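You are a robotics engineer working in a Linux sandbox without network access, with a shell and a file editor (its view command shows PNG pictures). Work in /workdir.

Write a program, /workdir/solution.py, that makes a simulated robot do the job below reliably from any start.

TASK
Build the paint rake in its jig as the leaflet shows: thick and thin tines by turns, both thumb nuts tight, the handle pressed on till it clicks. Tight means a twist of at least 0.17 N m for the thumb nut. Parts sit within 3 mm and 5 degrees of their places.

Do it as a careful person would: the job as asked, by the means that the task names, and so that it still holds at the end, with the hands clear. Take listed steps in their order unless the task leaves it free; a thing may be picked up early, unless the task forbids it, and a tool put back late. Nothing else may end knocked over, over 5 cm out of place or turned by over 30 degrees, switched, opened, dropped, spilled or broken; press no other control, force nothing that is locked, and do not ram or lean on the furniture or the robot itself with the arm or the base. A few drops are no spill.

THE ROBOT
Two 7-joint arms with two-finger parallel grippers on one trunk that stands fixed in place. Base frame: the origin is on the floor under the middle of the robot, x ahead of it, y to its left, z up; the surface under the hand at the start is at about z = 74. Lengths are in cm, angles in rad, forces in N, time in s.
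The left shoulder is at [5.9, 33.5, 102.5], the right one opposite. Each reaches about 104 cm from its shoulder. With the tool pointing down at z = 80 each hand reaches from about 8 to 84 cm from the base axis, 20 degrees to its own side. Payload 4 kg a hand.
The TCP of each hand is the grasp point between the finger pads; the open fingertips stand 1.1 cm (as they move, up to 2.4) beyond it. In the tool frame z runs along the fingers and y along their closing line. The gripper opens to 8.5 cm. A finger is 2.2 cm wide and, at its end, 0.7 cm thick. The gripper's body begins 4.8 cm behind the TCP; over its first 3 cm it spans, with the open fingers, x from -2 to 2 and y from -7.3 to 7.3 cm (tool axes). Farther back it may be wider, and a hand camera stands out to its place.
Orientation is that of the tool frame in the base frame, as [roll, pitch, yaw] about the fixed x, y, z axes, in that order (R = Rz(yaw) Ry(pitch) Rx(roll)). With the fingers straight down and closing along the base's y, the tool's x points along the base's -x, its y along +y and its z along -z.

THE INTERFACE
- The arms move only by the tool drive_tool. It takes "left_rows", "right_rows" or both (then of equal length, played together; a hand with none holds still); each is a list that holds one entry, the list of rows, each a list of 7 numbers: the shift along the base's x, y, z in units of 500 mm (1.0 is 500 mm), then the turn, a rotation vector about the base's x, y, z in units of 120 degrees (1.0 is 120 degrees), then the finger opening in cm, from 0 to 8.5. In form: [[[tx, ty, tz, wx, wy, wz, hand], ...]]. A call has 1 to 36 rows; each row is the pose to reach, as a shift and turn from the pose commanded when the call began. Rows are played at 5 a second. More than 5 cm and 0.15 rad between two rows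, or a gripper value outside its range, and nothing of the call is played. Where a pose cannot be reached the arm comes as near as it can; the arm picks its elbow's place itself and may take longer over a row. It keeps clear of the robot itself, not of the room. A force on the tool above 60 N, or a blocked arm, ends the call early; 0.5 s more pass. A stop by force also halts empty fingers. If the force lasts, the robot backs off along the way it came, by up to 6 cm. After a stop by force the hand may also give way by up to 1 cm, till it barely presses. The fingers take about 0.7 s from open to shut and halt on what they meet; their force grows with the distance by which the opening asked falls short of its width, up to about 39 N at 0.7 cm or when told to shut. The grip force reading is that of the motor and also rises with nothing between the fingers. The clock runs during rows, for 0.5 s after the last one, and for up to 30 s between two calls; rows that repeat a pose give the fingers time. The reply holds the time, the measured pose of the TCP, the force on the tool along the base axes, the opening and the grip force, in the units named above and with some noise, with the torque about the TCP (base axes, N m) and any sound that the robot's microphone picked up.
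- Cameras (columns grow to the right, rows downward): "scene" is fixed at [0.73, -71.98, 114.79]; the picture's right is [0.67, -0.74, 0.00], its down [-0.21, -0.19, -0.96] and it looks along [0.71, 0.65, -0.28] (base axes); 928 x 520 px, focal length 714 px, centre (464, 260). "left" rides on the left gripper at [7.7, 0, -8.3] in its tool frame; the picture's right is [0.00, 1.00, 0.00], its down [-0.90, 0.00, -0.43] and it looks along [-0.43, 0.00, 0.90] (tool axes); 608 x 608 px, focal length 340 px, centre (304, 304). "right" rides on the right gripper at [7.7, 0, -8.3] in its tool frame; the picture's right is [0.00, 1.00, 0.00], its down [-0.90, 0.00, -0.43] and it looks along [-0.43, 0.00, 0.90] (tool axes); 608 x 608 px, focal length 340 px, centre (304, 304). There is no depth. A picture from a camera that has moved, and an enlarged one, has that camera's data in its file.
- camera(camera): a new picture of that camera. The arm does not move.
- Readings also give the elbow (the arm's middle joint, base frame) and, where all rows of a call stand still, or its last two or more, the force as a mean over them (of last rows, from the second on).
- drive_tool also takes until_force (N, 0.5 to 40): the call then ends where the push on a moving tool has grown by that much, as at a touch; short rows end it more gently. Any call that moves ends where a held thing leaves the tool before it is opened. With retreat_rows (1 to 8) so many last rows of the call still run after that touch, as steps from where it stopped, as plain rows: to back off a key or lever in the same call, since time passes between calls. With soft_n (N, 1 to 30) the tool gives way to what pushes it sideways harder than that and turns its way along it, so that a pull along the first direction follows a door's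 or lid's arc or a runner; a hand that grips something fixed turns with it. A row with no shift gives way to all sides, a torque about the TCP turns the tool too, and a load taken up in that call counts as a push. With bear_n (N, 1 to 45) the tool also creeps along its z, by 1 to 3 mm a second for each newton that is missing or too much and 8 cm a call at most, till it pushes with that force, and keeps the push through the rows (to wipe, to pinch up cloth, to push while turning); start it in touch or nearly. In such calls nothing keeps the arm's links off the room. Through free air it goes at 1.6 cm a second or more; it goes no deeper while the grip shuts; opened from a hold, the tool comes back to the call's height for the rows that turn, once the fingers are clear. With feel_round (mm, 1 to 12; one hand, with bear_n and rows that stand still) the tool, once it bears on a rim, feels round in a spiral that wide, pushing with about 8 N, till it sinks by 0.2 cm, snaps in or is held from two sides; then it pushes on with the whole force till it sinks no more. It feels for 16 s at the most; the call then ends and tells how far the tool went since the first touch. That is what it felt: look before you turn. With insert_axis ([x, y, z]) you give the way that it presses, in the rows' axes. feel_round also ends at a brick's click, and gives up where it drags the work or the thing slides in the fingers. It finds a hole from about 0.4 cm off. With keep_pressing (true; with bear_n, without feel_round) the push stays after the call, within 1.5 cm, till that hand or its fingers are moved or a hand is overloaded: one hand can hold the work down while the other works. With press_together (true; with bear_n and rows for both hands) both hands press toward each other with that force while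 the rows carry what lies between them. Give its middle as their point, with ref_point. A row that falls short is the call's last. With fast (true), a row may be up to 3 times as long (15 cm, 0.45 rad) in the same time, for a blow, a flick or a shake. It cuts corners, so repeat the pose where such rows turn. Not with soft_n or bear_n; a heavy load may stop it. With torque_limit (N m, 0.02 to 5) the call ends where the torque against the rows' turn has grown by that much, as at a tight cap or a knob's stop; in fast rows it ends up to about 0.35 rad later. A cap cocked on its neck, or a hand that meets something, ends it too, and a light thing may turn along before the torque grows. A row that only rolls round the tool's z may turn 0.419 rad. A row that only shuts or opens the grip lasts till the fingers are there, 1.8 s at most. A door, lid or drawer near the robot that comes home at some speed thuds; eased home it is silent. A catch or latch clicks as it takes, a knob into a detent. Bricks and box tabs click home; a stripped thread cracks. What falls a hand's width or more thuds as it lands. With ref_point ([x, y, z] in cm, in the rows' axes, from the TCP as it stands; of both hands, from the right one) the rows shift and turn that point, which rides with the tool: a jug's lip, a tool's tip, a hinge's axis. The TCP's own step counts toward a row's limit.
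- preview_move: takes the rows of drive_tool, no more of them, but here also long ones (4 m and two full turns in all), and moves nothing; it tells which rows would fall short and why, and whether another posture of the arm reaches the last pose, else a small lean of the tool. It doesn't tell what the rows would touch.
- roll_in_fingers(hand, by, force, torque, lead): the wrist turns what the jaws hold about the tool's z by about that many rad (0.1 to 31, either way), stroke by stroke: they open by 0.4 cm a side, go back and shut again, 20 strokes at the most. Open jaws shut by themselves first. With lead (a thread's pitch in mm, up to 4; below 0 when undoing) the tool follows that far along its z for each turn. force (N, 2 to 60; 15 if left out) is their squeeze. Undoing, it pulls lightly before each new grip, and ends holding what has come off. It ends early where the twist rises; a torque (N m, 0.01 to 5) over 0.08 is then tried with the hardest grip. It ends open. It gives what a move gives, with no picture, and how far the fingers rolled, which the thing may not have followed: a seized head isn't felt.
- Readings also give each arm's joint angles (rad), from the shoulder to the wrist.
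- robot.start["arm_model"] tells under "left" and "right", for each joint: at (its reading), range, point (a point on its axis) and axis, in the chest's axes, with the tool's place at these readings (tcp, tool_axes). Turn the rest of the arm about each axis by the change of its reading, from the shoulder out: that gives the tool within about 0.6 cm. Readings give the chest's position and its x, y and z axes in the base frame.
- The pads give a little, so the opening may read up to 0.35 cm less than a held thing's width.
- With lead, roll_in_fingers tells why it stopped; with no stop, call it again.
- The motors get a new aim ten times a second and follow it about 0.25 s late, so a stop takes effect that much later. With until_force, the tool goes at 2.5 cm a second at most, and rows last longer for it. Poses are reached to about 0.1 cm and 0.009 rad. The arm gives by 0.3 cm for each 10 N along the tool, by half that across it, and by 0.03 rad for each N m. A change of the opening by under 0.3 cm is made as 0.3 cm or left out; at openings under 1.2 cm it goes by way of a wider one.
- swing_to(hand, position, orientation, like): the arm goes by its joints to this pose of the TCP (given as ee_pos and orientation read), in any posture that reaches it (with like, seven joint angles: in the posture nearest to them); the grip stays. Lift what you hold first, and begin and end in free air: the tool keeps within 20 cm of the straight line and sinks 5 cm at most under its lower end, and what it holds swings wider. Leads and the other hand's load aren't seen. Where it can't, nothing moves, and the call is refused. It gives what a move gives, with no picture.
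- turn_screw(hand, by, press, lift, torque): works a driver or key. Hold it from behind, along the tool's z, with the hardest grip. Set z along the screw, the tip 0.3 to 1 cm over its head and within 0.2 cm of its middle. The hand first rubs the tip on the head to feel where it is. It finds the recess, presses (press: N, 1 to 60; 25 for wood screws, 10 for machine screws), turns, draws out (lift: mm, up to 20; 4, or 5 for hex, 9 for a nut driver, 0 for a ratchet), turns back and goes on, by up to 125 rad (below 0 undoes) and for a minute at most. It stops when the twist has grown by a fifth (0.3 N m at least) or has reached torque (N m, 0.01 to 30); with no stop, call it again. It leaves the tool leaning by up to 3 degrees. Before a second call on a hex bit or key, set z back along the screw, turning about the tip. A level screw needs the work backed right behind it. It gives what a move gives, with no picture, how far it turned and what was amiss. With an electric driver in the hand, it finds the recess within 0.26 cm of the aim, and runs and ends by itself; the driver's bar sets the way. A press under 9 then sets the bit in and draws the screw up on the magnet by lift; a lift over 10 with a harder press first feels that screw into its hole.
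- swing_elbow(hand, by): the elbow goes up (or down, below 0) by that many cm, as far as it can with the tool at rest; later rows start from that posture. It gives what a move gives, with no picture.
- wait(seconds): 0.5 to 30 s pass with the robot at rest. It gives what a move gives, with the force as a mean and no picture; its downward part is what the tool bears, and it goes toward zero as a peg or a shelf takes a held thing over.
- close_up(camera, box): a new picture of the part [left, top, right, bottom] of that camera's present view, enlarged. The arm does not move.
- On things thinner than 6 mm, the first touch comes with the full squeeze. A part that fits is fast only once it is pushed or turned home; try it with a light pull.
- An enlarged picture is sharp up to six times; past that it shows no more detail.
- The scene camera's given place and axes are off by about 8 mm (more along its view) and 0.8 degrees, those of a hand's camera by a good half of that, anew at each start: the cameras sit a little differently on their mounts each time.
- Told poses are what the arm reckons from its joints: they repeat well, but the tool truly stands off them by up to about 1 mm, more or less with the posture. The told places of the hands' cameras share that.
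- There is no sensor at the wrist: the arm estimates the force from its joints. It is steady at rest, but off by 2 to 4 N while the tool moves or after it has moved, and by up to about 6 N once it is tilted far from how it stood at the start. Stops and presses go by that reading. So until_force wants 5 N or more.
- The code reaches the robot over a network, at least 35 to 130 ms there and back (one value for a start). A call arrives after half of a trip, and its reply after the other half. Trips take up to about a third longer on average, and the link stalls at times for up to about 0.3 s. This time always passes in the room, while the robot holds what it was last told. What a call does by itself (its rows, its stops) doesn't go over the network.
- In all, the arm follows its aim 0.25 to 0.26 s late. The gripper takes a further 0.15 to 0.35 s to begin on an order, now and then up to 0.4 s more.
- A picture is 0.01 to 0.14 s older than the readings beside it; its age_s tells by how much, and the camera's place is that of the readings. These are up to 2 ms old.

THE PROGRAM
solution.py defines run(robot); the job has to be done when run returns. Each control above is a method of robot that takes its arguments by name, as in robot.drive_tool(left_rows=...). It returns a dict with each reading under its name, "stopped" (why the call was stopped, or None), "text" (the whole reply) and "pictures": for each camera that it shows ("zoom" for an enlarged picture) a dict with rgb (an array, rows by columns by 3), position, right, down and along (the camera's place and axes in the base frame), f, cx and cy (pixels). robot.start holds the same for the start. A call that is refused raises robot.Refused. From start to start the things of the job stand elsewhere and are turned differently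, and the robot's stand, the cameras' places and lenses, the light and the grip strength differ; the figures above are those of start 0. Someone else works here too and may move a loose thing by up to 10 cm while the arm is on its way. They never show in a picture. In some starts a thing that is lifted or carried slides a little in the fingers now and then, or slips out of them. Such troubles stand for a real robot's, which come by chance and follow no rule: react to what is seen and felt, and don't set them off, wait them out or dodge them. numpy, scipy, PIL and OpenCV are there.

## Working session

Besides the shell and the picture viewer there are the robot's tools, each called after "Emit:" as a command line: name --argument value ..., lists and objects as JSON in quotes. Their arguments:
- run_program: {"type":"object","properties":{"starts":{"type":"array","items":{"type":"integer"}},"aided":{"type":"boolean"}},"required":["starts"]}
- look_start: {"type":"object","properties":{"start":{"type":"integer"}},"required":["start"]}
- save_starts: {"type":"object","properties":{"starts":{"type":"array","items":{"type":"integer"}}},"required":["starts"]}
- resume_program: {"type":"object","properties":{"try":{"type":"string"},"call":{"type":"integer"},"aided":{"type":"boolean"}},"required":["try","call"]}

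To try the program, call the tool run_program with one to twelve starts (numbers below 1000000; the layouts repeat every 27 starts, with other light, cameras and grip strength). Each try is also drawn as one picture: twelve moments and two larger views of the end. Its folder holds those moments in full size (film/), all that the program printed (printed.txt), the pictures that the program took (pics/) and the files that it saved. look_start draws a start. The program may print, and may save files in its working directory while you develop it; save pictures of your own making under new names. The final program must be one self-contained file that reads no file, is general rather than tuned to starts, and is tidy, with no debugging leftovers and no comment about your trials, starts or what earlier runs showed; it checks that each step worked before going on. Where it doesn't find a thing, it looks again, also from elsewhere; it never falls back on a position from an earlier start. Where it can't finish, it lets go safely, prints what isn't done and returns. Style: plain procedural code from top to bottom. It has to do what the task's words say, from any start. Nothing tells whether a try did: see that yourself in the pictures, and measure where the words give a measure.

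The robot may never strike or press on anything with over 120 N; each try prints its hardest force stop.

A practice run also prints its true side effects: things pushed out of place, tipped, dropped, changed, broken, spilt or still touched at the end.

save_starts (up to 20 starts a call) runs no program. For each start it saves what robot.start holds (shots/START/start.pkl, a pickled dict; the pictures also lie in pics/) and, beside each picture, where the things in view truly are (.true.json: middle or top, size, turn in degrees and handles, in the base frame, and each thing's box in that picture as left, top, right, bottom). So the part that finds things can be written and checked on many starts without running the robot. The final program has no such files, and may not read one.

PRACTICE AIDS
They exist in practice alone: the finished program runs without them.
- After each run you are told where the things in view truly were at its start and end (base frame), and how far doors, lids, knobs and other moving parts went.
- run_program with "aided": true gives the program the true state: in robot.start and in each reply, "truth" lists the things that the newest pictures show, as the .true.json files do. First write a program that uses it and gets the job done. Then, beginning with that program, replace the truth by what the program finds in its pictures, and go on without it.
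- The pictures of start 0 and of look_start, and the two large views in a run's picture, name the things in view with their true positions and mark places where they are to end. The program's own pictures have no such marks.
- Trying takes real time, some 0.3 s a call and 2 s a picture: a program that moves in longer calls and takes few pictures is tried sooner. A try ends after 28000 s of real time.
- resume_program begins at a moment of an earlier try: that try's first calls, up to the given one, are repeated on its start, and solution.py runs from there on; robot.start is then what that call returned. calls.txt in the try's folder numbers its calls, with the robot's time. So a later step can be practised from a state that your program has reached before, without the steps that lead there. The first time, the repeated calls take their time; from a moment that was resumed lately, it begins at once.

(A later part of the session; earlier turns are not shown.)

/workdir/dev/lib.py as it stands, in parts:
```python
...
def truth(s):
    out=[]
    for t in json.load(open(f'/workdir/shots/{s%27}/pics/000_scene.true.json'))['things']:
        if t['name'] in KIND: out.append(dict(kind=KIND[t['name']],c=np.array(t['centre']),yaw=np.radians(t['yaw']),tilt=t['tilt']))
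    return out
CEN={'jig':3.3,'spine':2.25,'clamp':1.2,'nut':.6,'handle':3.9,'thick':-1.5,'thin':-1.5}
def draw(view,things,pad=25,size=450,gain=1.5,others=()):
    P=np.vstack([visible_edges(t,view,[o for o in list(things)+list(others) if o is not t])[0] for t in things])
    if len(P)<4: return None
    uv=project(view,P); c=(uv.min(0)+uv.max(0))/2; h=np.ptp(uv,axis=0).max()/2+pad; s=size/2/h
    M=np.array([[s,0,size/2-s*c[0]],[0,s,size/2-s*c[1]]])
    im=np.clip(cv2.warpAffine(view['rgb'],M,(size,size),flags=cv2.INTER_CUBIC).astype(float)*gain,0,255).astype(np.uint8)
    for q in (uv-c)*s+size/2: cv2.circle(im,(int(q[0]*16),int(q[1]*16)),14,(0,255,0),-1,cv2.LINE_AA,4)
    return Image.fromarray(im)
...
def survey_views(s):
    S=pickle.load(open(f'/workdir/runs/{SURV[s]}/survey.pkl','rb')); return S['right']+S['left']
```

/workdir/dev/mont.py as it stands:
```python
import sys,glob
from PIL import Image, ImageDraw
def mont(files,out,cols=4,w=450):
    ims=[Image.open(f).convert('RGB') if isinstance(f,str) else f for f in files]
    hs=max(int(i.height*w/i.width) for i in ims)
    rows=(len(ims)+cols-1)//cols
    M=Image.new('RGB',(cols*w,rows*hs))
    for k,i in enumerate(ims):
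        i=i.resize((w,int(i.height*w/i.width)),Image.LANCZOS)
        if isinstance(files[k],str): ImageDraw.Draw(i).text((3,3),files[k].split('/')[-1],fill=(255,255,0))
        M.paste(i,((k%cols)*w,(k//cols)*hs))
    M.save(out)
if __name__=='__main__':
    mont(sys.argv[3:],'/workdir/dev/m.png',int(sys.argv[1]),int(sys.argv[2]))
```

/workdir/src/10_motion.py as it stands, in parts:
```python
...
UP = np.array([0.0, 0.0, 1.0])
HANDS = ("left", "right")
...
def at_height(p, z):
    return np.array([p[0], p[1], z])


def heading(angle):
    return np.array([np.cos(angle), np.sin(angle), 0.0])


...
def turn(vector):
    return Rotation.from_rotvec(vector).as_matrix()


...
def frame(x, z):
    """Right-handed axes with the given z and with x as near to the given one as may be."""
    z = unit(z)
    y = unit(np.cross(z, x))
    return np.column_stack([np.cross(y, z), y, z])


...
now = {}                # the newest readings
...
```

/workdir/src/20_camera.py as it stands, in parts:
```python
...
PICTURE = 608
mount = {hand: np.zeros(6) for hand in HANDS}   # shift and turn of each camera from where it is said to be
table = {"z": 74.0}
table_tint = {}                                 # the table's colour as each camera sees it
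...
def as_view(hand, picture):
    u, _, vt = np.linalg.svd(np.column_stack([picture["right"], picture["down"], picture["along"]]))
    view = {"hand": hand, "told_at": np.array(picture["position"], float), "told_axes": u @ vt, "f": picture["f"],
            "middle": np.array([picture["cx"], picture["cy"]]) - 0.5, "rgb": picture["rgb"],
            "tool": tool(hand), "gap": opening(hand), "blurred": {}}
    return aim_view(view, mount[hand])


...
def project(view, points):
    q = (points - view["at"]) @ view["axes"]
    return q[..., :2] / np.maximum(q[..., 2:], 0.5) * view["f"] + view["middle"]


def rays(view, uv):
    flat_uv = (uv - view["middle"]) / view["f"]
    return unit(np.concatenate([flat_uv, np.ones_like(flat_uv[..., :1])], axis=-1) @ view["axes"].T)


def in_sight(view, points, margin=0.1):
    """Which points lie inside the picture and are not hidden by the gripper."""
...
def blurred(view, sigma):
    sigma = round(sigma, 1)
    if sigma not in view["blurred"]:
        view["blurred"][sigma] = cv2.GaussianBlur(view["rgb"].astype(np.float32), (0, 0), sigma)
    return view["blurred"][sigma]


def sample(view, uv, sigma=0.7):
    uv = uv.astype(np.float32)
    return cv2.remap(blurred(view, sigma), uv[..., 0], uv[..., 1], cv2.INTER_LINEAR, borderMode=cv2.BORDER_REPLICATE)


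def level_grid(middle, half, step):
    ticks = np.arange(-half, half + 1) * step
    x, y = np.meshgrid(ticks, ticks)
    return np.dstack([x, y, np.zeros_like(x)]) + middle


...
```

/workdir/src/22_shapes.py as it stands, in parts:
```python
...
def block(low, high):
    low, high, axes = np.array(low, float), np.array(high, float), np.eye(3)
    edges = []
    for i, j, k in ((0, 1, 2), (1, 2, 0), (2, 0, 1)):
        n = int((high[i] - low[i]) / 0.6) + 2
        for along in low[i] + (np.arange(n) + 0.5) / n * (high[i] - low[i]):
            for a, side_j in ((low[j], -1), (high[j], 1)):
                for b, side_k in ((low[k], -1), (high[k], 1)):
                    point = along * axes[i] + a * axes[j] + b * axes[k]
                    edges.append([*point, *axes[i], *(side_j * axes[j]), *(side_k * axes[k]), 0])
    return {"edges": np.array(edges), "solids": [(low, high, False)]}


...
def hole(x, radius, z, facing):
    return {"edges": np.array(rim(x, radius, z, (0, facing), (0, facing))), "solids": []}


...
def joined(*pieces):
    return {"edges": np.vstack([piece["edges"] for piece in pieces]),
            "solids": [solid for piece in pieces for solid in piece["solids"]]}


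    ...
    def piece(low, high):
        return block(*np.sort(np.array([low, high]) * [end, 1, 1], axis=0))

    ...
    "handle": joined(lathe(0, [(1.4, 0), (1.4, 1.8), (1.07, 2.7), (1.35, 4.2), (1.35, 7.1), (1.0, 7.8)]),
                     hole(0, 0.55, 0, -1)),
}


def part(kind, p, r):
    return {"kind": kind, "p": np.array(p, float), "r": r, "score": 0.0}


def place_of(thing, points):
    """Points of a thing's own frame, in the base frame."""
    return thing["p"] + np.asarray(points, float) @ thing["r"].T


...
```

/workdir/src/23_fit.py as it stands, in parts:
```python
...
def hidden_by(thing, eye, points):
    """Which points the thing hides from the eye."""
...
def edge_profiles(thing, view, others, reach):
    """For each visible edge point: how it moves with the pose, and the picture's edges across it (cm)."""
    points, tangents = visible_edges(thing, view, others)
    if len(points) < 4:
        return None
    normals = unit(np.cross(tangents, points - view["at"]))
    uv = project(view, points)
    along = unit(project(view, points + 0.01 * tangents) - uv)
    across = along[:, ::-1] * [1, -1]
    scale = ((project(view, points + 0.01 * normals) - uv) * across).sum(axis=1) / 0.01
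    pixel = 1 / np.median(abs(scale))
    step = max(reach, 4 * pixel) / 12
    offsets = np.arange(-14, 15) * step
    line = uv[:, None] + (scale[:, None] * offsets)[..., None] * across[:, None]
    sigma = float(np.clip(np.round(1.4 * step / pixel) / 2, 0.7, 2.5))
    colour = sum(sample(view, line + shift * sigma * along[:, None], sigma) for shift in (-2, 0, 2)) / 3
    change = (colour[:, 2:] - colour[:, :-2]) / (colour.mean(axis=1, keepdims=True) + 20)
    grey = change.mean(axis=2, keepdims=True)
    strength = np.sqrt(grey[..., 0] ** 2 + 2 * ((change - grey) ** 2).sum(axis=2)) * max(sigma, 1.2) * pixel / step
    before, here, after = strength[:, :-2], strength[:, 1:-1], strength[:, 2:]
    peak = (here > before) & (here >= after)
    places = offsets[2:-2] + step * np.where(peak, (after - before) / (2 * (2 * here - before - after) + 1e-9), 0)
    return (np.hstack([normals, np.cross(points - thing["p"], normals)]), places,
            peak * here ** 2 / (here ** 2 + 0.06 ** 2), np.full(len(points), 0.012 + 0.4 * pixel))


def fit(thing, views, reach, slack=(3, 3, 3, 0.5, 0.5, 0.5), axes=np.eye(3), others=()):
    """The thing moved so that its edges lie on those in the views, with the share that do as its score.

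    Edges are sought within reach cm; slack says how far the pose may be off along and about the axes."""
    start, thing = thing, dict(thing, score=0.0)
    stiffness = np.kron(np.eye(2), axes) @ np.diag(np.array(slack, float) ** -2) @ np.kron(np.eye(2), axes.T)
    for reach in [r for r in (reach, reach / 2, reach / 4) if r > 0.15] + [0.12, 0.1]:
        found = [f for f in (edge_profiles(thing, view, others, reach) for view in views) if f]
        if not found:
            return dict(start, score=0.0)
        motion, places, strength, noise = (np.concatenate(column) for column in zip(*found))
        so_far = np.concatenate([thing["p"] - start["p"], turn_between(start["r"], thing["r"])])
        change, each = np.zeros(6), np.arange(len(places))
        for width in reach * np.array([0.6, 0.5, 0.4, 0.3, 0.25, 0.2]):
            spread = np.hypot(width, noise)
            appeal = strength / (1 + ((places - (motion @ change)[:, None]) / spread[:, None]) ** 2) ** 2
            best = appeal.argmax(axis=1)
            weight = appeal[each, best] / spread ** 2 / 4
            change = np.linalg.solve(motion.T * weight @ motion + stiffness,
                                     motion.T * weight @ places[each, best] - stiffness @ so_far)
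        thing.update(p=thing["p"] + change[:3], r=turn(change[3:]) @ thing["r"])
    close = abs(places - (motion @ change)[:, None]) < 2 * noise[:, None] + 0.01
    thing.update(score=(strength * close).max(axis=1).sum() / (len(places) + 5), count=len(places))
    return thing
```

View /workdir/dev/m.png

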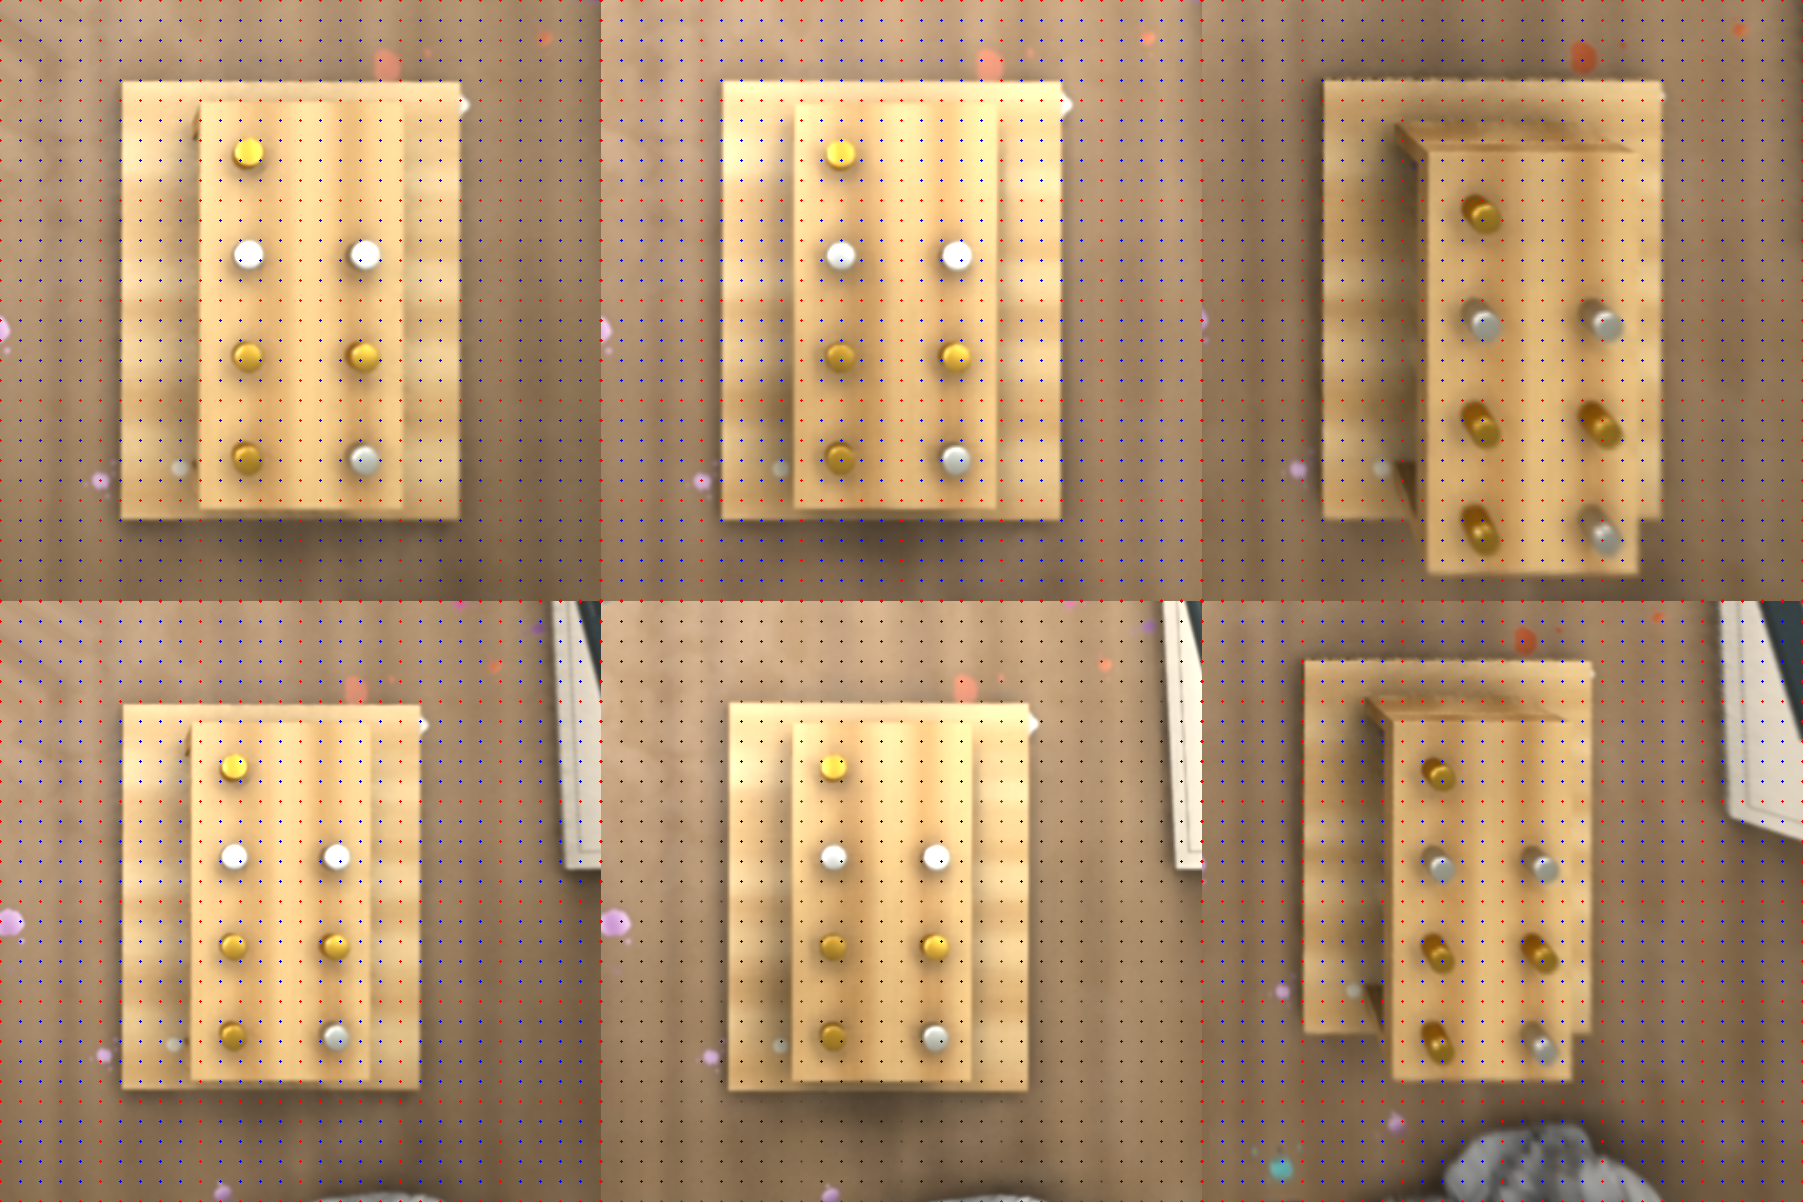

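```bash
cd /workdir; python3 - <<'E'
s=open('src/22_shapes.py').read()
s=s.replace('''                     hole(0, 0.55, 0, -1)),
}''','''                     hole(0, 0.55, 0, -1)),
    "board": block((-13, -10, 0), (13, 10, 0.9)),
    "rack": joined(block((-11, -8.5, 0), (11, 8.5, 0.9)), dict(block((-9.4, -5, 0.9), (9.4, 5, 5.1)), edges=[])),
    "leaflet": block((-21, 0, 0), (21, 0.2, 28.2)),
}''')
s=s.replace('''np.vstack([piece["edges"] for piece in pieces])''','''np.vstack([piece["edges"] for piece in pieces if len(piece["edges"])])''')
open('src/22_shapes.py','w').write(s)
E
cat > src/24_search.py <<'E'


# ---------------------------------------------------------------- finding things by colour and outline

# How each kind looks from above: length and width of its footprint, the height of its middle over the table,
# and the bounds of its colour against the table's (log red/green, log green/blue, log brightness).
LOOKS = {
    "jig": (27, 8, 1.0, (-9, -0.9, -9), (-0.27, -0.15, 0.3)),
    "board": (26, 20, 0.9, (-0.09, -0.02, 0.13), (0.05, 0.3, 9)),
    "rack": (22, 17, 0.9, (-0.09, -0.02, 0.13), (0.07, 0.4, 9)),
    "leaflet": (42, 3, 1.0, (-0.3, -0.35, 0.1), (-0.1, -0.1, 9)),
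    "spine": (23.6, 2.4, 1.6, (0.045, 0.05, -0.9), (0.35, 0.6, 9)),
    "clamp": (23.6, 2.4, 1.4, (-0.07, -9, -9), (9, -0.5, 9)),
    "handle": (7.8, 2.6, 2.0, (0.1, -0.03, -1.2), (0.6, 0.7, 0.05)),
    "nut": (2.4, 2.4, 1.5, (-0.3, -0.35, -9), (0.1, 0.25, -0.5)),
    "thick": (1.2, 1.2, 6.1, (-0.15, 0.33, -1), (0.3, 9, 9)),
    "thin": (1.2, 1.2, 6.1, (-0.3, -0.35, -0.5), (-0.08, -0.08, 9)),
}
CELL = 0.25
GOOD_FIT = 0.5


def tint(colour):
    red, green, blue = np.moveaxis(np.log(colour + 4), -1, 0)
    return np.stack([red - green, green - blue, (red + green + blue) / 3], axis=-1)


def tint_picture(view):
    """The view's colours against the table's, with nan where the gripper is in the way."""
    if "tint" not in view:
        colours = tint(blurred(view, 1.0)) - table_tint[view["hand"]]
        pixels = np.dstack(np.meshgrid(*[np.arange(1.5, PICTURE, 4)] * 2))
        colours[~in_sight(view, view["at"] + 30 * rays(view, pixels)).repeat(4, axis=0).repeat(4, axis=1)] = np.nan
        bare = colours[np.hypot(colours[..., 0], colours[..., 1]) < 0.04]
        view["tint"] = colours - np.float32([0, 0, np.median(bare[:, 2]) if len(bare) > 5000 else 0])
    return view["tint"]


def top_view(views, grid):
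    """The colours that most of the views see at the points of a level grid."""
    layers = np.sort([cv2.remap(tint_picture(view), project(view, grid).astype(np.float32), None, cv2.INTER_NEAREST,
                                borderValue=(np.nan,) * 3) for view in views], axis=0)
    count = np.isfinite(layers).sum(axis=0, keepdims=True)
    return np.nan_to_num(np.take_along_axis(layers, count // 2, 0) + np.take_along_axis(layers, (count - 1) // 2, 0))[0] / 2


def spots(kind, views, middle, radius, look):
    """Places and bearings where a patch has the kind's colour and footprint, the likeliest first."""
    length, width, height, low, high = look
    grid = level_grid(at_height(middle, table["z"] + height), int(radius / CELL), CELL)
    colours = top_view(views, grid)
    like = np.clip(0.5 + np.minimum(colours - low, high - colours) / [0.05, 0.08, 0.2], 0, 1).prod(axis=2)
    like = cv2.resize(like.astype(np.float32), None, fx=1, fy=1)
    border = 1.0 if length < 3 else 1.5
    offsets = level_grid(np.zeros(3), int((np.hypot(length, width) / 2 + 2 * border) / CELL), CELL)
    yaws = np.arange(0, np.pi, 1.2 / length) if length > width else [0.0]
    scores = []
    for yaw in yaws:
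        u, v = abs(offsets @ heading(yaw)), abs(offsets @ heading(yaw + np.pi / 2))
        outside = np.maximum(u - length / 2, v - width / 2) if length > width else np.hypot(u, v) - width / 2
        inner, ring = outside < 0, (outside > 0.3) & (outside < 0.3 + border)
        scores.append(cv2.filter2D(like, -1, inner / inner.sum() - ring / ring.sum(), borderType=cv2.BORDER_CONSTANT))
    score, yaw = np.max(scores, axis=0), np.take(yaws, np.argmax(scores, axis=0))
    peaks = (score == ndimage.maximum_filter(score, int(min(width, 6) / CELL) + 4)) & (score > 0.2)
    order = np.argsort(-score[peaks])
    return list(zip(grid[peaks][order], yaw[peaks][order]))


def resting_poses(kind, point, yaw):
    """The ways in which a part may lie with its middle at the point."""
    level = turn(UP * yaw)
    if kind in ("jig", "board", "rack"):
        return [part(kind, at_height(point, table["z"]), level)]
    if kind == "leaflet":
        level = turn(UP * (yaw % np.pi - np.pi))
        return [part(kind, at_height(point - 1.5 * level[:, 1], table["z"]), level @ turn([-0.35, 0, 0]))]
    if kind in ("spine", "clamp"):
        turns = [level @ turn([roll, 0, 0]) for roll in (0, 1.57, -1.57, 1.9, -1.9)]
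    elif kind == "nut":
        turns = [level] + [turn(heading(a) * tilt) for tilt, step in ((0.7, 1.05), (1.57, 0.8)) for a in np.arange(0, 6.2, step)]
    elif kind == "handle":
        turns = [frame(UP, end * heading(yaw)) for end in (1, -1)]
    else:
        return [part(kind, point - UP, level)]
    middle = {"spine": 0.7, "clamp": 0.5, "nut": 0.6, "handle": 3.9}[kind]
    return [part(kind, point - 0.3 * UP - middle * r[:, 2], r) for r in turns]


def search(kind, views, middle, radius, others, count=1):
    """The best fitting things of a kind within the radius, at most count of them."""
    stands = kind in ("jig", "board", "rack", "leaflet", "thick", "thin")
    slack = (3, 3, 0.1, 0.003, 0.003, 0.5) if stands else (3, 3, 3, 0.5, 0.5, 0.5)
    found = []
    for point, yaw in spots(kind, views, middle, radius, LOOKS[kind])[:count + 3]:
        near = [other for other in others if np.linalg.norm(other["p"] - point) < 30]
        fits = [fit(guess, views, 0.6 if LOOKS[kind][0] < 3 else 1.2, slack, others=near) for guess in resting_poses(kind, point, yaw)]
        best = fit(max(fits, key=lambda thing: thing["score"]), views, 0.5, slack, others=near)
        if DEBUG: print('   ',kind,point,round(yaw,2),np.array([f['score'] for f in fits]),round(best['score'],2))
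        if best["score"] > GOOD_FIT and all(np.linalg.norm(best["p"] - thing["p"]) > 1.1 for thing in found):
            found.append(best)
    return sorted(found, key=lambda thing: -thing["score"])[:count]
DEBUG=0
E
cat > dev/f4.py <<'E'
exec(open('/workdir/dev/lib.py').read())
DEBUG=int(sys.argv[1])
for s in map(int,sys.argv[2:]):
    V=survey_views(s);T=truth(s)
    G=level_grid(np.array([60,0,74.]),50,0.8)
    for h in HANDS:
        table_tint[h]=np.median(np.vstack([tint(sample(v,project(v,G)))[in_sight(v,G)] for v in V if v['hand']==h]),axis=0)
    things=[];o=f'{s}: '
    for k,n in (('board',1),('rack',1),('leaflet',1),('jig',1),('clamp',1),('spine',1),('handle',1),('nut',2),('thick',4),('thin',3)):
        t0=time.time()
        F=search(k,V,np.array([60,0,0]),60,things,n) if n<3 else search(k,V,things[1]['p'],12,things,n)
        things+=F
        o+=f' {k}[{time.time()-t0:.1f}s]'
        for f in F:
            if k in CEN:
                e=min(np.linalg.norm(place_of(f,[0,0,CEN[k]])-t['c']) for t in T if t['kind']==k)
                o+=' %.2f/%.2f/%.0f'%(f['score'],e,np.degrees(np.arccos(min(1,f['r'][2,2]))))
            else: o+=' %.2f(%.1f,%.1f)'%(f['score'],*f['p'][:2])
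    print(o)
E
python3 dev/f4.py 1 23
```

```text
    board [ 66.25 -31.    74.9 ] 1.57 [0.86] 0.86
    board [67.   29.75 74.9 ] 1.57 [0.53] 0.52
    board [ 55.25 -31.    74.9 ] 1.57 [0.38] 0.39
    board [ 77.   -31.25  74.9 ] 1.57 [0.39] 0.4
    rack [65.5 28.  74.9] 1.58 [0.85] 0.86
    rack [ 66.75 -26.    74.9 ] 0.11 [0.47] 0.5
    rack [ 67.   -35.75  74.9 ] 0.0 [0.56] 0.56
    rack [ 56.25 -33.25  74.9 ] 1.64 [0.31] 0.31
    leaflet [82.5   5.25 75.  ] 1.51 [0.53] 0.53
    leaflet [101.5   30.75  75.  ] 0.31 [0.4] 0.39
    leaflet [106.75  33.    75.  ] 0.8 [0.28] 0.27
    leaflet [118.5  -2.5  75. ] 1.57 [0.3] 0.28
    jig [62.  -4.5 75. ] 2.98 [0.75] 0.74
    jig [ 95.25 -51.25  75.  ] 0.22 [0.54] 0.54
    jig [105.  -49.5  75. ] 0.18 [0.55] 0.55
    jig [111.75 -21.75  75.  ] 1.56 [0.28] 0.29
    clamp [ 65.75 -27.25  75.4 ] 1.63 [0.88 0.47 0.5  0.8  0.52] 0.88
    clamp [86.5 -5.  75.4] 1.68 [0.44 0.3  0.29 0.4  0.33] 0.4
    clamp [86.75 -7.5  75.4 ] 1.68 [0.31 0.31 0.32 0.32 0.22] 0.34
    clamp [86.25 -2.75 75.4 ] 1.68 [0.24 0.19 0.16 0.12 0.21] 0.2
    spine [ 53.5  -38.25  75.6 ] 1.58 [0.41 0.7  0.83 0.67 0.83] 0.83
    spine [64.25 30.   75.6 ] 1.58 [0.21 0.17 0.21 0.21 0.19] 0.17
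    spine [64.25 33.75 75.6 ] 1.58 [0.24 0.22 0.22 0.21 0.22] 0.23
    spine [ 70.75 -36.    75.6 ] 0.66 [0.27 0.32 0.31 0.32 0.28] 0.32
    handle [ 72.5  -33.75  76.  ] 0.62 [0.91 0.67] 0.91
    handle [117. -22.  76.] 2.92 [0.51 0.52] 0.49
    handle [117.25 -22.    76.  ] 2.92 [0.54 0.53] 0.54
    handle [117.5 -22.   76. ] 2.92 [0.52 0.48] 0.53
    nut [ 71.25 -17.5   75.5 ] 0.0 [0.69 0.66 0.68 0.87 0.89 0.67 0.64 0.57 0.55 0.63 0.64 0.59 0.56 0.63 0.67] 0.9
    nut [ 79.25 -52.    75.5 ] 0.0 [0.48 0.47 0.45 0.48 0.52 0.51 0.48 0.48 0.5  0.38 0.47 0.48 0.47 0.42 0.48] 0.52
    nut [ 67.5 -59.   75.5] 0.0 [0.41 0.55 0.53 0.39 0.47 0.34 0.52 0.37 0.41 0.4  0.42 0.43 0.41 0.47 0.45] 0.68
    nut [ 82.75 -48.    75.5 ] 0.0 [0.64 0.63 0.68 0.61 0.66 0.74 0.58 0.62 0.65 0.72 0.66 0.65 0.66 0.69 0.72] 0.73
    nut [ 74.  -28.5  75.5] 0.0 [0.54 0.47 0.59 0.53 0.55 0.5  0.57 0.62 0.59 0.61 0.61 0.62 0.6  0.59 0.55] 0.61
    thick [67.3  30.03 80.1 ] 0.0 [0.94] 0.94
    thick [62.55 34.53 80.1 ] 0.0 [0.95] 0.96
    thick [62.55 21.28 80.1 ] 0.0 [0.97] 0.96
    thick [62.55 30.03 80.1 ] 0.0 [0.94] 0.94
    thin [62.55 25.78 80.1 ] 0.0 [0.88] 0.88
    thin [67.55 25.78 80.1 ] 0.0 [0.88] 0.88
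    thin [67.55 34.53 80.1 ] 0.0 [0.87] 0.87
23:  board[2.7s] 0.86(66.4,-31.1) rack[1.5s] 0.86(65.5,28.0) leaflet[2.2s] 0.53(81.3,5.4) jig[2.0s] 0.74/0.04/0 clamp[2.9s] 0.88/0.13/0 spine[3.7s] 0.83/0.14/90 handle[1.1s] 0.91/0.19/91 nut[4.6s] 0.90/0.11/43 0.73/21.79/50 thick[0.4s] 0.96/0.06/0 0.96/0.14/0 0.94/0.10/0 0.94/0.07/0 thin[0.4s] 0.88/0.11/0 0.88/0.11/0 0.87/0.11/0
```

```bash
cd /workdir; cat > dev/f5.py <<'E'
exec(open('/workdir/dev/lib.py').read())
V=survey_views(23)
t=[t for t in truth(23) if t['kind']=='nut']
print(t)
g=part('nut',[74,-28.5,74.6],np.eye(3))
f=fit(g,V,0.6);print(f)
g=part('nut',t[1]['c']-UP*.6,np.eye(3))
f2=fit(g,V,0.6);print(f2)
ims=[draw(v,[f]) for v in V];ims=[i for i in ims if i][:6]
ims+=[i for i in [draw(v,[f2]) for v in V] if i][:6]
mont(ims,'dev/m.png',6,320)
E
python3 dev/f5.py
```

```text
[{'kind': 'nut', 'c': array([ 71.7, -17.5,  75.2]), 'yaw': np.float64(0.0), 'tilt': 41}, {'kind': 'nut', 'c': array([ 74.4, -28.7,  75.5]), 'yaw': np.float64(0.5759586531581288), 'tilt': 0}]
{'kind': 'nut', 'p': array([ 73.97, -28.45,  74.89]), 'r': array([[ 0.99, -0.07, -0.13],
       [ 0.08,  0.99,  0.09],
       [ 0.12, -0.1 ,  0.99]]), 'score': np.float64(0.5029917283840475), 'count': 583}
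{'kind': 'nut', 'p': array([ 74.33, -28.77,  74.84]), 'r': array([[ 0.92, -0.39,  0.03],
       [ 0.39,  0.92, -0.02],
       [-0.02,  0.03,  1.  ]]), 'score': np.float64(0.9378040458643091), 'count': 584}
```

View /workdir/dev/m.png

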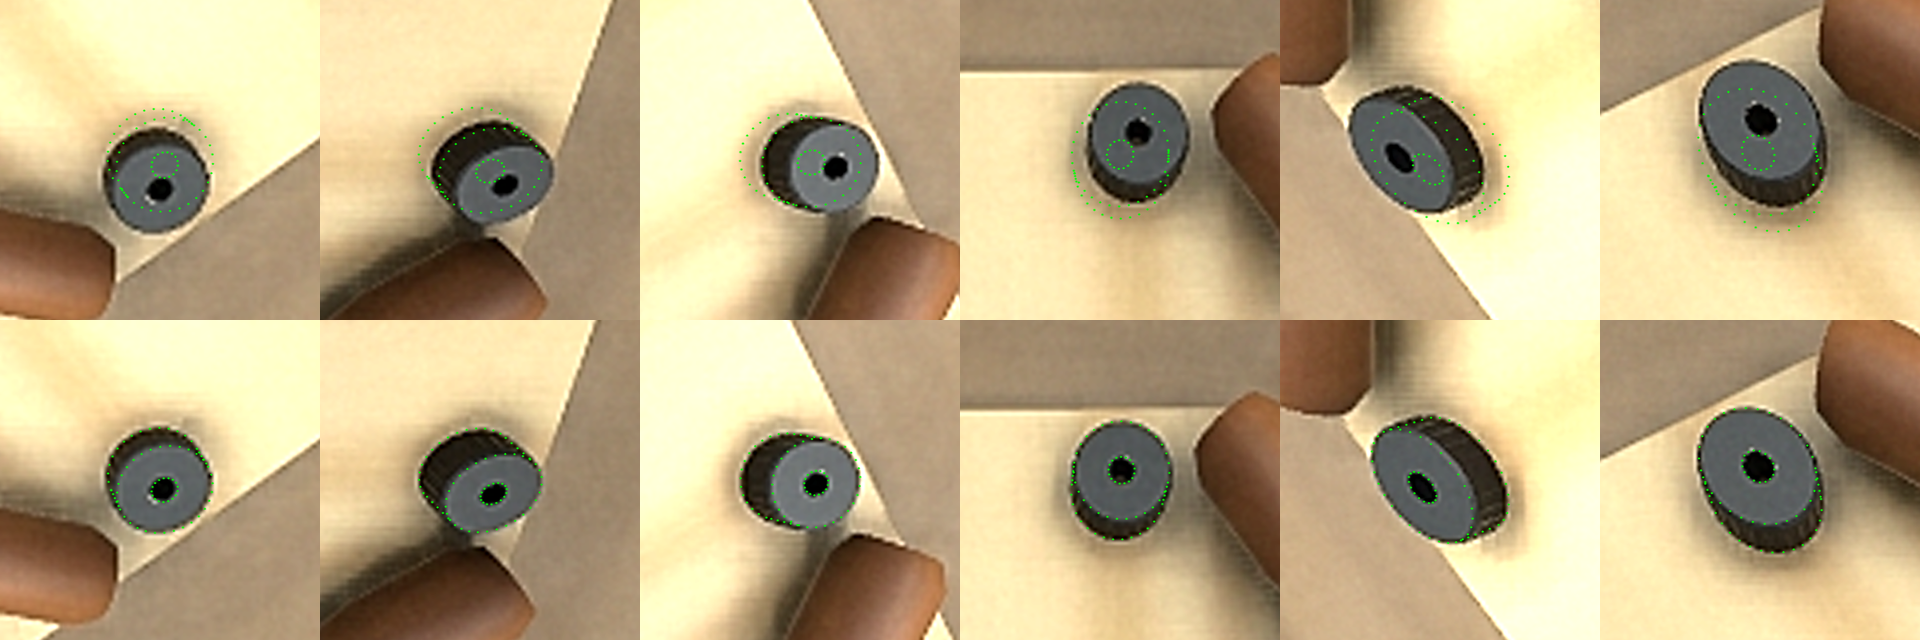

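```bash
cd /workdir; python3 - <<'E'
s=open('src/23_fit.py').read()
s=s.replace('''    return (np.hstack([normals, np.cross(points - thing["p"], normals)]), places,
            peak * here ** 2 / (here ** 2 + 0.06 ** 2), np.full(len(points), 0.012 + 0.4 * pixel))
''','''    rival = ndimage.maximum_filter1d(here, 2 * int(max(4 * pixel / step, 4)) + 1, axis=1)
    return (np.hstack([normals, np.cross(points - thing["p"], normals)]), places,
            peak * here ** 2 / (here ** 2 + 0.05 ** 2 + (0.3 * rival) ** 2), np.full(len(points), 0.012 + 0.4 * pixel))


def best_leap(motion, places, strength, stiffness, reach):
    """Of many trial changes of the pose, the one that brings most edge points near an edge."""
    extent = (motion ** 2).mean(axis=0).reshape(2, 3).sum(axis=1).repeat(3)
    spread = np.linalg.cholesky(np.linalg.inv(stiffness + np.diag(extent * [1, 1, 1, 8, 8, 8]) / (0.45 * reach) ** 2))
    trials = np.vstack([np.zeros(6), np.random.default_rng(0).normal(size=(400, 6)) @ spread.T])
    some = np.arange(0, len(motion), len(motion) // 500 + 1)
    ticks = np.linspace(-1.5, 1.5, 31) * reach
    nearness = (strength[some, None] / (1 + ((places[some, None] - ticks[:, None]) / (0.2 * reach)) ** 2)).max(axis=2)
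    tick = np.clip(np.round(trials @ motion[some].T / (0.1 * reach)) + 15, 0, 30).astype(int)
    return trials[nearness[np.arange(len(some)), tick].sum(axis=1).argmax()]
''')
s=s.replace('''        change, each = np.zeros(6), np.arange(len(places))
        for width in reach * np.array([0.6, 0.5, 0.4, 0.3, 0.25, 0.2]):''','''        change = best_leap(motion, places, strength, stiffness, reach) if reach > 0.15 else np.zeros(6)
        each = np.arange(len(places))
        for width in reach * np.array([0.4, 0.4, 0.3, 0.3, 0.2, 0.2]):''')
open('src/23_fit.py','w').write(s)
s=open('src/24_search.py').read()
s=s.replace('''(-0.3, -0.35, -9), (0.1, 0.25, -0.5))''','''(-0.32, -0.37, -9), (0.08, 0.25, -0.3))''')
s=s.replace('''    like = cv2.resize(like.astype(np.float32), None, fx=1, fy=1)
''','')
s=s.replace('''    colours = top_view(views, grid)
    like = np.clip(0.5 + np.minimum(colours - low, high - colours) / [0.05, 0.08, 0.2], 0, 1).prod(axis=2)
''','''    like = likeness(top_view(views, grid), look)
''')
s=s.replace('''    length, width, height, low, high = look
''','''    length, width, height = look[:3]
''')
s=s.replace('''def spots(''','''def likeness(colours, look):
    low, high = look[3:]
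    return np.clip(0.5 + np.minimum(colours - low, high - colours) / [0.05, 0.08, 0.2], 0, 1).prod(axis=-1)


def colour_share(thing, views, others):
    """How much of the thing, as the views show it, has its kind's colour."""
    low, high, _ = SHAPES[thing["kind"]]["solids"][-1 if thing["kind"] in BORE else 0]
    points = place_of(thing, low + np.random.default_rng(0).uniform(0.2, 0.8, (40, 3)) * (high - low))
    shares = []
    for view in views:
        seen = in_sight(view, points, 0.4)
        for other in others:
            seen &= ~hidden_by(other, view["at"], points)
        u, v = project(view, points[seen]).round().astype(int).T
        shares += list(likeness(tint_picture(view)[v, u], LOOKS[thing["kind"]]))
    return np.nansum(shares) / (len(shares) + 5)


def spots(''')
s=s.replace("round(best['score'],2))","round(best['score'],2),round(colour_share(best,views,near),2))")
s=s.replace("[:count + 3]","[:count + 4]")
open('src/24_search.py','w').write(s)
E
python3 dev/f4.py 1 23 | grep -v "board \|rack \|thi.. \|thin "
```

```text
    leaflet [82.5   5.25 75.  ] 1.51 [0.66] 0.67 0.42
    leaflet [101.5   30.75  75.  ] 0.31 [0.4] 0.4 0.73
    leaflet [106.75  33.    75.  ] 0.8 [0.27] 0.27 0.34
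    leaflet [118.5  -2.5  75. ] 1.57 [0.24] 0.24 0.31
    leaflet [118.5   -6.25  75.  ] 1.54 [0.27] 0.24 0.45
    jig [62.  -4.5 75. ] 2.98 [0.66] 0.66 0.96
    jig [ 95.25 -51.25  75.  ] 0.22 [0.44] 0.46 0.45
    jig [105.  -49.5  75. ] 0.18 [0.47] 0.48 0.47
    jig [111.75 -21.75  75.  ] 1.56 [0.26] 0.26 0.59
    jig [110.5  -30.25  75.  ] 1.42 [0.31] 0.36 0.42
    clamp [ 65.75 -27.25  75.4 ] 1.63 [0.79 0.46 0.43 0.42 0.49] 0.78 0.96
    clamp [86.5 -5.  75.4] 1.68 [0.42 0.31 0.42 0.36 0.38] 0.43 0.0
    clamp [86.75 -7.5  75.4 ] 1.68 [0.39 0.3  0.24 0.3  0.38] 0.36 0.0
    clamp [86.  -0.5 75.4] 1.68 [0. 0. 0. 0. 0.] 0.0 0.0
    clamp [86.25 -2.75 75.4 ] 1.68 [0. 0. 0. 0. 0.] 0.25 0.0
    spine [ 53.5  -38.25  75.6 ] 1.58 [0.41 0.58 0.52 0.57 0.51] 0.58 0.9
    spine [64.25 30.   75.6 ] 1.58 [0.27 0.29 0.28 0.32 0.3 ] 0.34 0.0
    spine [64.25 33.75 75.6 ] 1.58 [0.24 0.22 0.3  0.22 0.22] 0.31 0.0
    spine [ 70.75 -36.    75.6 ] 0.66 [0.28 0.33 0.27 0.34 0.32] 0.34 0.36
    spine [ 73.   -34.25  75.6 ] 0.66 [0.26 0.29 0.25 0.35 0.29] 0.35 0.32
    handle [ 72.5  -33.75  76.  ] 0.62 [0.81 0.54] 0.82 0.87
    handle [116.5  -21.75  76.  ] 2.92 [0.39 0.38] 0.38 0.71
    handle [116.75 -21.75  76.  ] 2.92 [0.44 0.41] 0.4 0.73
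    handle [116.75 -21.5   76.  ] 2.92 [0.4  0.39] 0.39 0.71
    nut [ 74.25 -28.75  75.5 ] 0.0 [0.83 0.51 0.51 0.45 0.6  0.59 0.56 0.55 0.53 0.55 0.47 0.52 0.55 0.56 0.5 ] 0.83 0.98
    nut [ 71.5 -17.5  75.5] 0.0 [0.64 0.6  0.61 0.54 0.8  0.6  0.62 0.57 0.58 0.56 0.59 0.5  0.57 0.59 0.58] 0.8 0.99
    nut [ 71.5 -48.   75.5] 0.0 [0.38 0.44 0.37 0.46 0.43 0.4  0.44 0.48 0.38 0.61 0.37 0.49 0.4  0.61 0.38] 0.6 0.92
    nut [ 67.5 -59.   75.5] 0.0 [0.45 0.61 0.44 0.47 0.44 0.47 0.47 0.42 0.44 0.49 0.41 0.42 0.32 0.49 0.41] 0.57 0.76
    nut [84.  11.5 75.5] 0.0 [0. 0. 0. 0. 0. 0. 0. 0. 0. 0. 0. 0. 0. 0. 0.] 0.0 0.0
    nut [ 79.  -55.   75.5] 0.0 [0.39 0.44 0.44 0.38 0.41 0.41 0.47 0.39 0.42 0.37 0.4  0.39 0.41 0.38 0.45] 0.48 0.66
23:  board[3.4s] 0.71(66.4,-31.1) rack[2.0s] 0.75(65.5,28.0) leaflet[2.5s] 0.67(81.5,5.4) jig[2.3s] 0.66/0.04/0 clamp[3.2s] 0.78/0.12/0 spine[5.1s] 0.58/2.85/100 handle[1.2s] 0.82/0.20/91 nut[5.4s] 0.83/0.12/2 0.80/0.11/43 thick[0.5s] 0.88/0.07/0 0.87/0.13/0 0.85/0.08/0 0.84/0.11/0 thin[0.5s] 0.78/0.12/0 0.77/0.11/0 0.75/0.10/0
```

```bash
cd /workdir; python3 - <<'E'
s=open('src/23_fit.py').read()
a=s.index('def best_leap');b=s.index('def fit(')
s=s[:a]+'''def best_leap(motion, places, strength, stiffness, axes, reach):
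    """Of many trial changes of the pose, the one that brings most edge points near an edge."""
    extent = (motion ** 2).mean(axis=0).reshape(2, 3).sum(axis=1).repeat(3) * [1, 1, 1, 8, 8, 8]
    spread = np.linalg.inv(stiffness + np.diag(extent) / (0.45 * reach) ** 2)
    nearness = np.zeros((len(motion), 31), np.float32)
    nearness[np.arange(len(motion))[:, None], np.round(places / (0.1 * reach)).clip(-15, 15).astype(int) + 15] = strength
    nearness = cv2.GaussianBlur(nearness, (9, 1), 1.5)
    directions = np.kron(np.eye(2), axes).T
    batches = [np.random.default_rng(0).normal(size=(200, 6)) @ np.linalg.cholesky(spread).T]
    batches += [np.outer(np.linspace(-3, 3, 25), d / np.sqrt(d @ np.linalg.solve(spread, d))) for d in directions] * 2
    change = np.zeros(6)
    for batch in batches:
        trials = np.vstack([change, change + batch])
        tick = np.round(trials @ motion.T / (0.1 * reach)).clip(-15, 15).astype(int) + 15
        change = trials[(nearness[np.arange(len(motion)), tick].sum(axis=1) - (trials @ stiffness * trials).sum(axis=1) / 4).argmax()]
    return change


'''+s[b:]
s=s.replace("best_leap(motion, places, strength, stiffness, reach) if","best_leap(motion, places, strength, stiffness, thing[\"r\"], reach) if")
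s=s.replace('''    nearness[np.arange(len(motion))[:, None], np.round(places / (0.1 * reach)).clip(-15, 15).astype(int) + 15] = strength
''','''    point, peak = np.nonzero(strength * (abs(places) < 1.2 * reach))
    nearness[point, np.round(places[point, peak] / (0.1 * reach)).astype(int) + 15] = strength[point, peak]
''')
open('src/23_fit.py','w').write(s)
s=open('src/22_shapes.py').read()
s=s.replace("n = int((high[i] - low[i]) / 0.6) + 2","n = int(2.5 * np.sqrt(high[i] - low[i]) + (high[i] - low[i]) / 3) + 1")
open('src/22_shapes.py','w').write(s)
E
python3 dev/f4.py 1 23 | grep  "spine\|nut\|handle"; python3 dev/f4.py 0 0 2 5 6 16 17 19 22
```

```text
    spine [ 53.5  -38.25  75.6 ] 1.58 [0.37 0.56 0.62 0.56 0.6 ] 0.63 0.95
    spine [64.25 30.   75.6 ] 1.58 [0.29 0.27 0.37 0.26 0.33] 0.38 0.0
    spine [64.25 33.75 75.6 ] 1.58 [0.24 0.26 0.24 0.24 0.21] 0.24 0.0
    spine [ 70.75 -36.    75.6 ] 0.66 [0.26 0.24 0.22 0.31 0.34] 0.34 0.26
    spine [ 73.   -34.25  75.6 ] 0.66 [0.28 0.22 0.2  0.34 0.31] 0.35 0.27
    handle [ 72.5  -33.75  76.  ] 0.62 [0.82 0.54] 0.82 0.89
    handle [116.5  -21.75  76.  ] 2.92 [0.34 0.41] 0.42 0.09
    handle [116.75 -21.75  76.  ] 2.92 [0.42 0.41] 0.41 0.71
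    handle [116.75 -21.5   76.  ] 2.92 [0.45 0.42] 0.42 0.22
    nut [ 74.25 -28.75  75.5 ] 0.0 [0.84 0.51 0.5  0.47 0.61 0.58 0.57 0.58 0.56 0.56 0.58 0.49 0.55 0.56 0.5 ] 0.84 0.98
    nut [ 71.5 -17.5  75.5] 0.0 [0.63 0.6  0.61 0.54 0.8  0.59 0.62 0.51 0.59 0.58 0.59 0.49 0.57 0.59 0.58] 0.81 0.99
    nut [ 71.5 -48.   75.5] 0.0 [0.39 0.45 0.37 0.44 0.41 0.42 0.43 0.5  0.4  0.5  0.39 0.47 0.41 0.61 0.41] 0.55 0.93
    nut [ 67.5 -59.   75.5] 0.0 [0.35 0.56 0.41 0.34 0.42 0.4  0.37 0.37 0.47 0.49 0.41 0.35 0.3  0.48 0.42] 0.56 0.82
    nut [84.  11.5 75.5] 0.0 [0. 0. 0. 0. 0. 0. 0. 0. 0. 0. 0. 0. 0. 0. 0.] 0.0 0.0
    nut [ 79.  -55.   75.5] 0.0 [0.39 0.43 0.4  0.41 0.4  0.4  0.39 0.4  0.4  0.36 0.45 0.39 0.43 0.36 0.43] 0.46 0.85
23:  board[2.9s] 0.71(66.4,-31.1) rack[1.7s] 0.76(65.5,28.0) leaflet[2.3s] 0.62(81.7,5.4) jig[2.0s] 0.64/0.06/0 clamp[2.5s] 0.79/0.13/0 spine[4.4s] 0.63/0.14/90 handle[1.1s] 0.82/0.20/90 nut[4.6s] 0.84/0.11/2 0.81/0.11/43 thick[0.5s] 0.89/0.07/0 0.87/0.13/0 0.85/0.08/0 0.84/0.11/0 thin[0.5s] 0.78/0.13/0 0.77/0.11/0 0.73/0.10/0
0:  board[2.3s] 0.74(60.9,-32.2) rack[1.5s] 0.73(60.4,27.9) leaflet[2.5s] jig[1.8s] 0.54/0.14/0 clamp[3.9s] 0.78/0.17/0 spine[4.1s] 0.82/0.14/0 handle[0.7s] 0.70/0.16/91 nut[6.1s] 0.79/0.19/2 0.71/0.21/40 thick[0.5s] 0.84/0.12/0 0.83/0.12/0 0.82/0.12/0 0.82/0.11/0 thin[0.5s] 0.77/0.14/0 0.74/0.14/0 0.70/0.14/0
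2:  board[2.7s] 0.72(66.4,-26.0) rack[1.3s] 0.73(65.7,33.1) leaflet[2.5s] 0.56(82.7,7.4) jig[1.8s] 0.59/0.20/0 clamp[2.3s] 0.73/0.08/1 spine[3.8s] 0.73/0.11/108 handle[1.4s] 0.72/0.25/92 nut[3.9s] 0.71/0.16/43 0.70/0.06/2 thick[0.4s] 0.86/0.18/0 0.85/0.16/0 0.85/0.15/0 0.84/5.14/0 thin[0.7s] 0.74/0.16/0 0.74/0.14/0 0.70/8.84/0
5:  board[2.3s] 0.69(62.3,-30.0) rack[1.6s] 0.77(60.6,27.9) leaflet[2.4s] 0.52(78.1,-8.1) jig[1.7s] 0.61/0.16/0 clamp[1.8s] 0.80/0.23/0 spine[4.7s] 0.74/0.30/109 handle[1.2s] 0.76/0.29/78 nut[4.6s] 0.81/0.26/3 0.78/0.22/4 thick[0.4s] 0.88/0.13/0 0.84/0.12/0 0.83/0.14/0 0.83/0.10/0 thin[0.4s] 0.78/0.13/0 0.75/0.13/0 0.73/0.14/0
6:  board[2.5s] 0.64(71.3,-36.9) rack[1.5s] 0.71(70.6,22.8) leaflet[2.2s] 0.68(87.9,-10.4) jig[1.8s] 0.56/0.28/0 clamp[1.7s] 0.84/0.20/0 spine[4.1s] 0.84/0.21/13 handle[1.0s] 0.74/0.15/96 nut[4.3s] 0.78/0.23/2 0.75/0.23/42 thick[0.5s] 0.85/0.22/0 0.84/0.23/0 0.84/0.21/0 0.83/0.20/0 thin[0.6s] 0.79/0.22/0 0.77/0.21/0 0.77/0.22/0
16:  board[2.5s] 0.78(71.2,-33.5) rack[1.6s] 0.74(70.5,28.1) leaflet[2.2s] 0.61(86.9,-2.7) jig[2.0s] 0.69/0.12/0 clamp[2.1s] 0.84/0.17/0 spine[3.8s] 0.80/0.13/0 handle[1.9s] 0.79/0.31/91 nut[4.2s] 0.76/0.36/2 0.74/0.25/4 thick[0.4s] 0.85/0.10/0 0.85/0.09/0 0.84/0.10/0 0.83/0.08/0 thin[0.8s] 0.77/0.08/0 0.76/0.09/0 0.76/0.09/0
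17:  board[2.2s] 0.80(61.2,-26.6) rack[1.5s] 0.76(60.6,33.1) leaflet[2.3s] 0.60(78.1,-1.7) jig[1.7s] 0.70/0.14/0 clamp[2.4s] 0.83/0.22/0 spine[4.0s] 0.84/0.18/0 handle[0.7s] 0.83/0.46/93 nut[4.5s] 0.82/0.16/3 0.80/0.21/3 thick[0.4s] 0.82/0.16/0 0.79/0.11/0 0.76/0.12/0 0.75/0.12/0 thin[0.4s] 0.82/0.13/0 0.78/0.13/0 0.72/0.10/0
19:  board[2.6s] 0.74(68.7,-16.3) rack[1.4s] 0.74(65.5,37.9) leaflet[2.3s] jig[2.2s] 0.66/0.12/0 clamp[2.9s] 0.70/0.14/1 spine[4.6s] 0.74/0.12/0 handle[0.8s] 0.78/0.18/89 nut[5.0s] 0.73/0.10/1 0.72/0.12/5 thick[0.4s] 0.86/0.10/0 0.86/0.10/0 0.84/0.12/0 0.82/0.10/0 thin[0.3s] 0.76/0.12/0 0.71/0.12/0 0.69/0.12/0
22:  board[2.3s] 0.72(65.8,-32.7) rack[1.4s] 0.67(65.5,28.1) leaflet[1.8s] 0.60(83.1,5.7) jig[1.6s] 0.56/0.14/0 clamp[2.1s] 0.73/0.26/1 spine[4.0s] 0.76/0.21/0 handle[0.9s] 0.66/0.59/93 nut[4.2s] 0.77/0.18/41 0.72/0.28/3 thick[0.4s] 0.80/0.15/0 0.78/0.12/0 0.76/0.19/0 0.75/0.13/0 thin[1.0s] 0.69/0.13/0 0.63/0.10/0 0.62/0.12/0
```

```bash
cd /workdir; cat >> dev/lib.py <<'E'
CAL0={'right':np.array([-0.1544,0.354,0.3127,-0.0017,-0.0088,-0.0044]),'left':np.array([-0.045,0.09,0.356,-0.0008,-0.006,0.0005])}
def log_views(run):
    out=[]
    for l in pickle.load(open(f'/workdir/runs/{run}/log.pkl','rb')):
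        h=l['hand']
        if h=='scene': out.append(None);continue
        now[h+'_ee_pos']=l['pose'][0];now[h+'_orientation']=Rotation.from_matrix(l['pose'][1]).as_euler('xyz');now[h+'_opening']=l.get('gap',8.5)
        mount[h]=CAL0[h];out.append(as_view(h,l['pic']))
    return out
E
cat > dev/f6.py <<'E'
exec(open('/workdir/dev/lib.py').read())
V=log_views('005_start0')
print([(i,v['hand'][0],int(v['f'])) for i,v in enumerate(V) if v])
mont([Image.fromarray(np.clip(v['rgb']*1.4,0,255).astype(np.uint8)) if v else Image.new('RGB',(9,9)) for v in V],'dev/m.png',10,190)
E
python3 dev/f6.py
```

```text
[(0, 'r', 339), (1, 'r', 1405), (2, 'r', 1386), (3, 'r', 2066), (4, 'r', 2066), (5, 'r', 339), (6, 'r', 1229), (7, 'r', 1553), (8, 'r', 2066), (9, 'r', 1781), (10, 'r', 339), (11, 'r', 1565), (12, 'r', 1577), (13, 'r', 2066), (14, 'r', 1986), (15, 'r', 339), (16, 'r', 2066), (17, 'r', 2066), (18, 'r', 1229), (19, 'r', 339), (20, 'r', 2066), (21, 'r', 2066), (22, 'r', 1497), (23, 'l', 339), (24, 'l', 1359), (25, 'l', 2066), (26, 'l', 339), (27, 'l', 1679), (28, 'l', 1577), (29, 'l', 339), (30, 'l', 1781), (31, 'l', 1022), (32, 'l', 339), (33, 'l', 983)]
```

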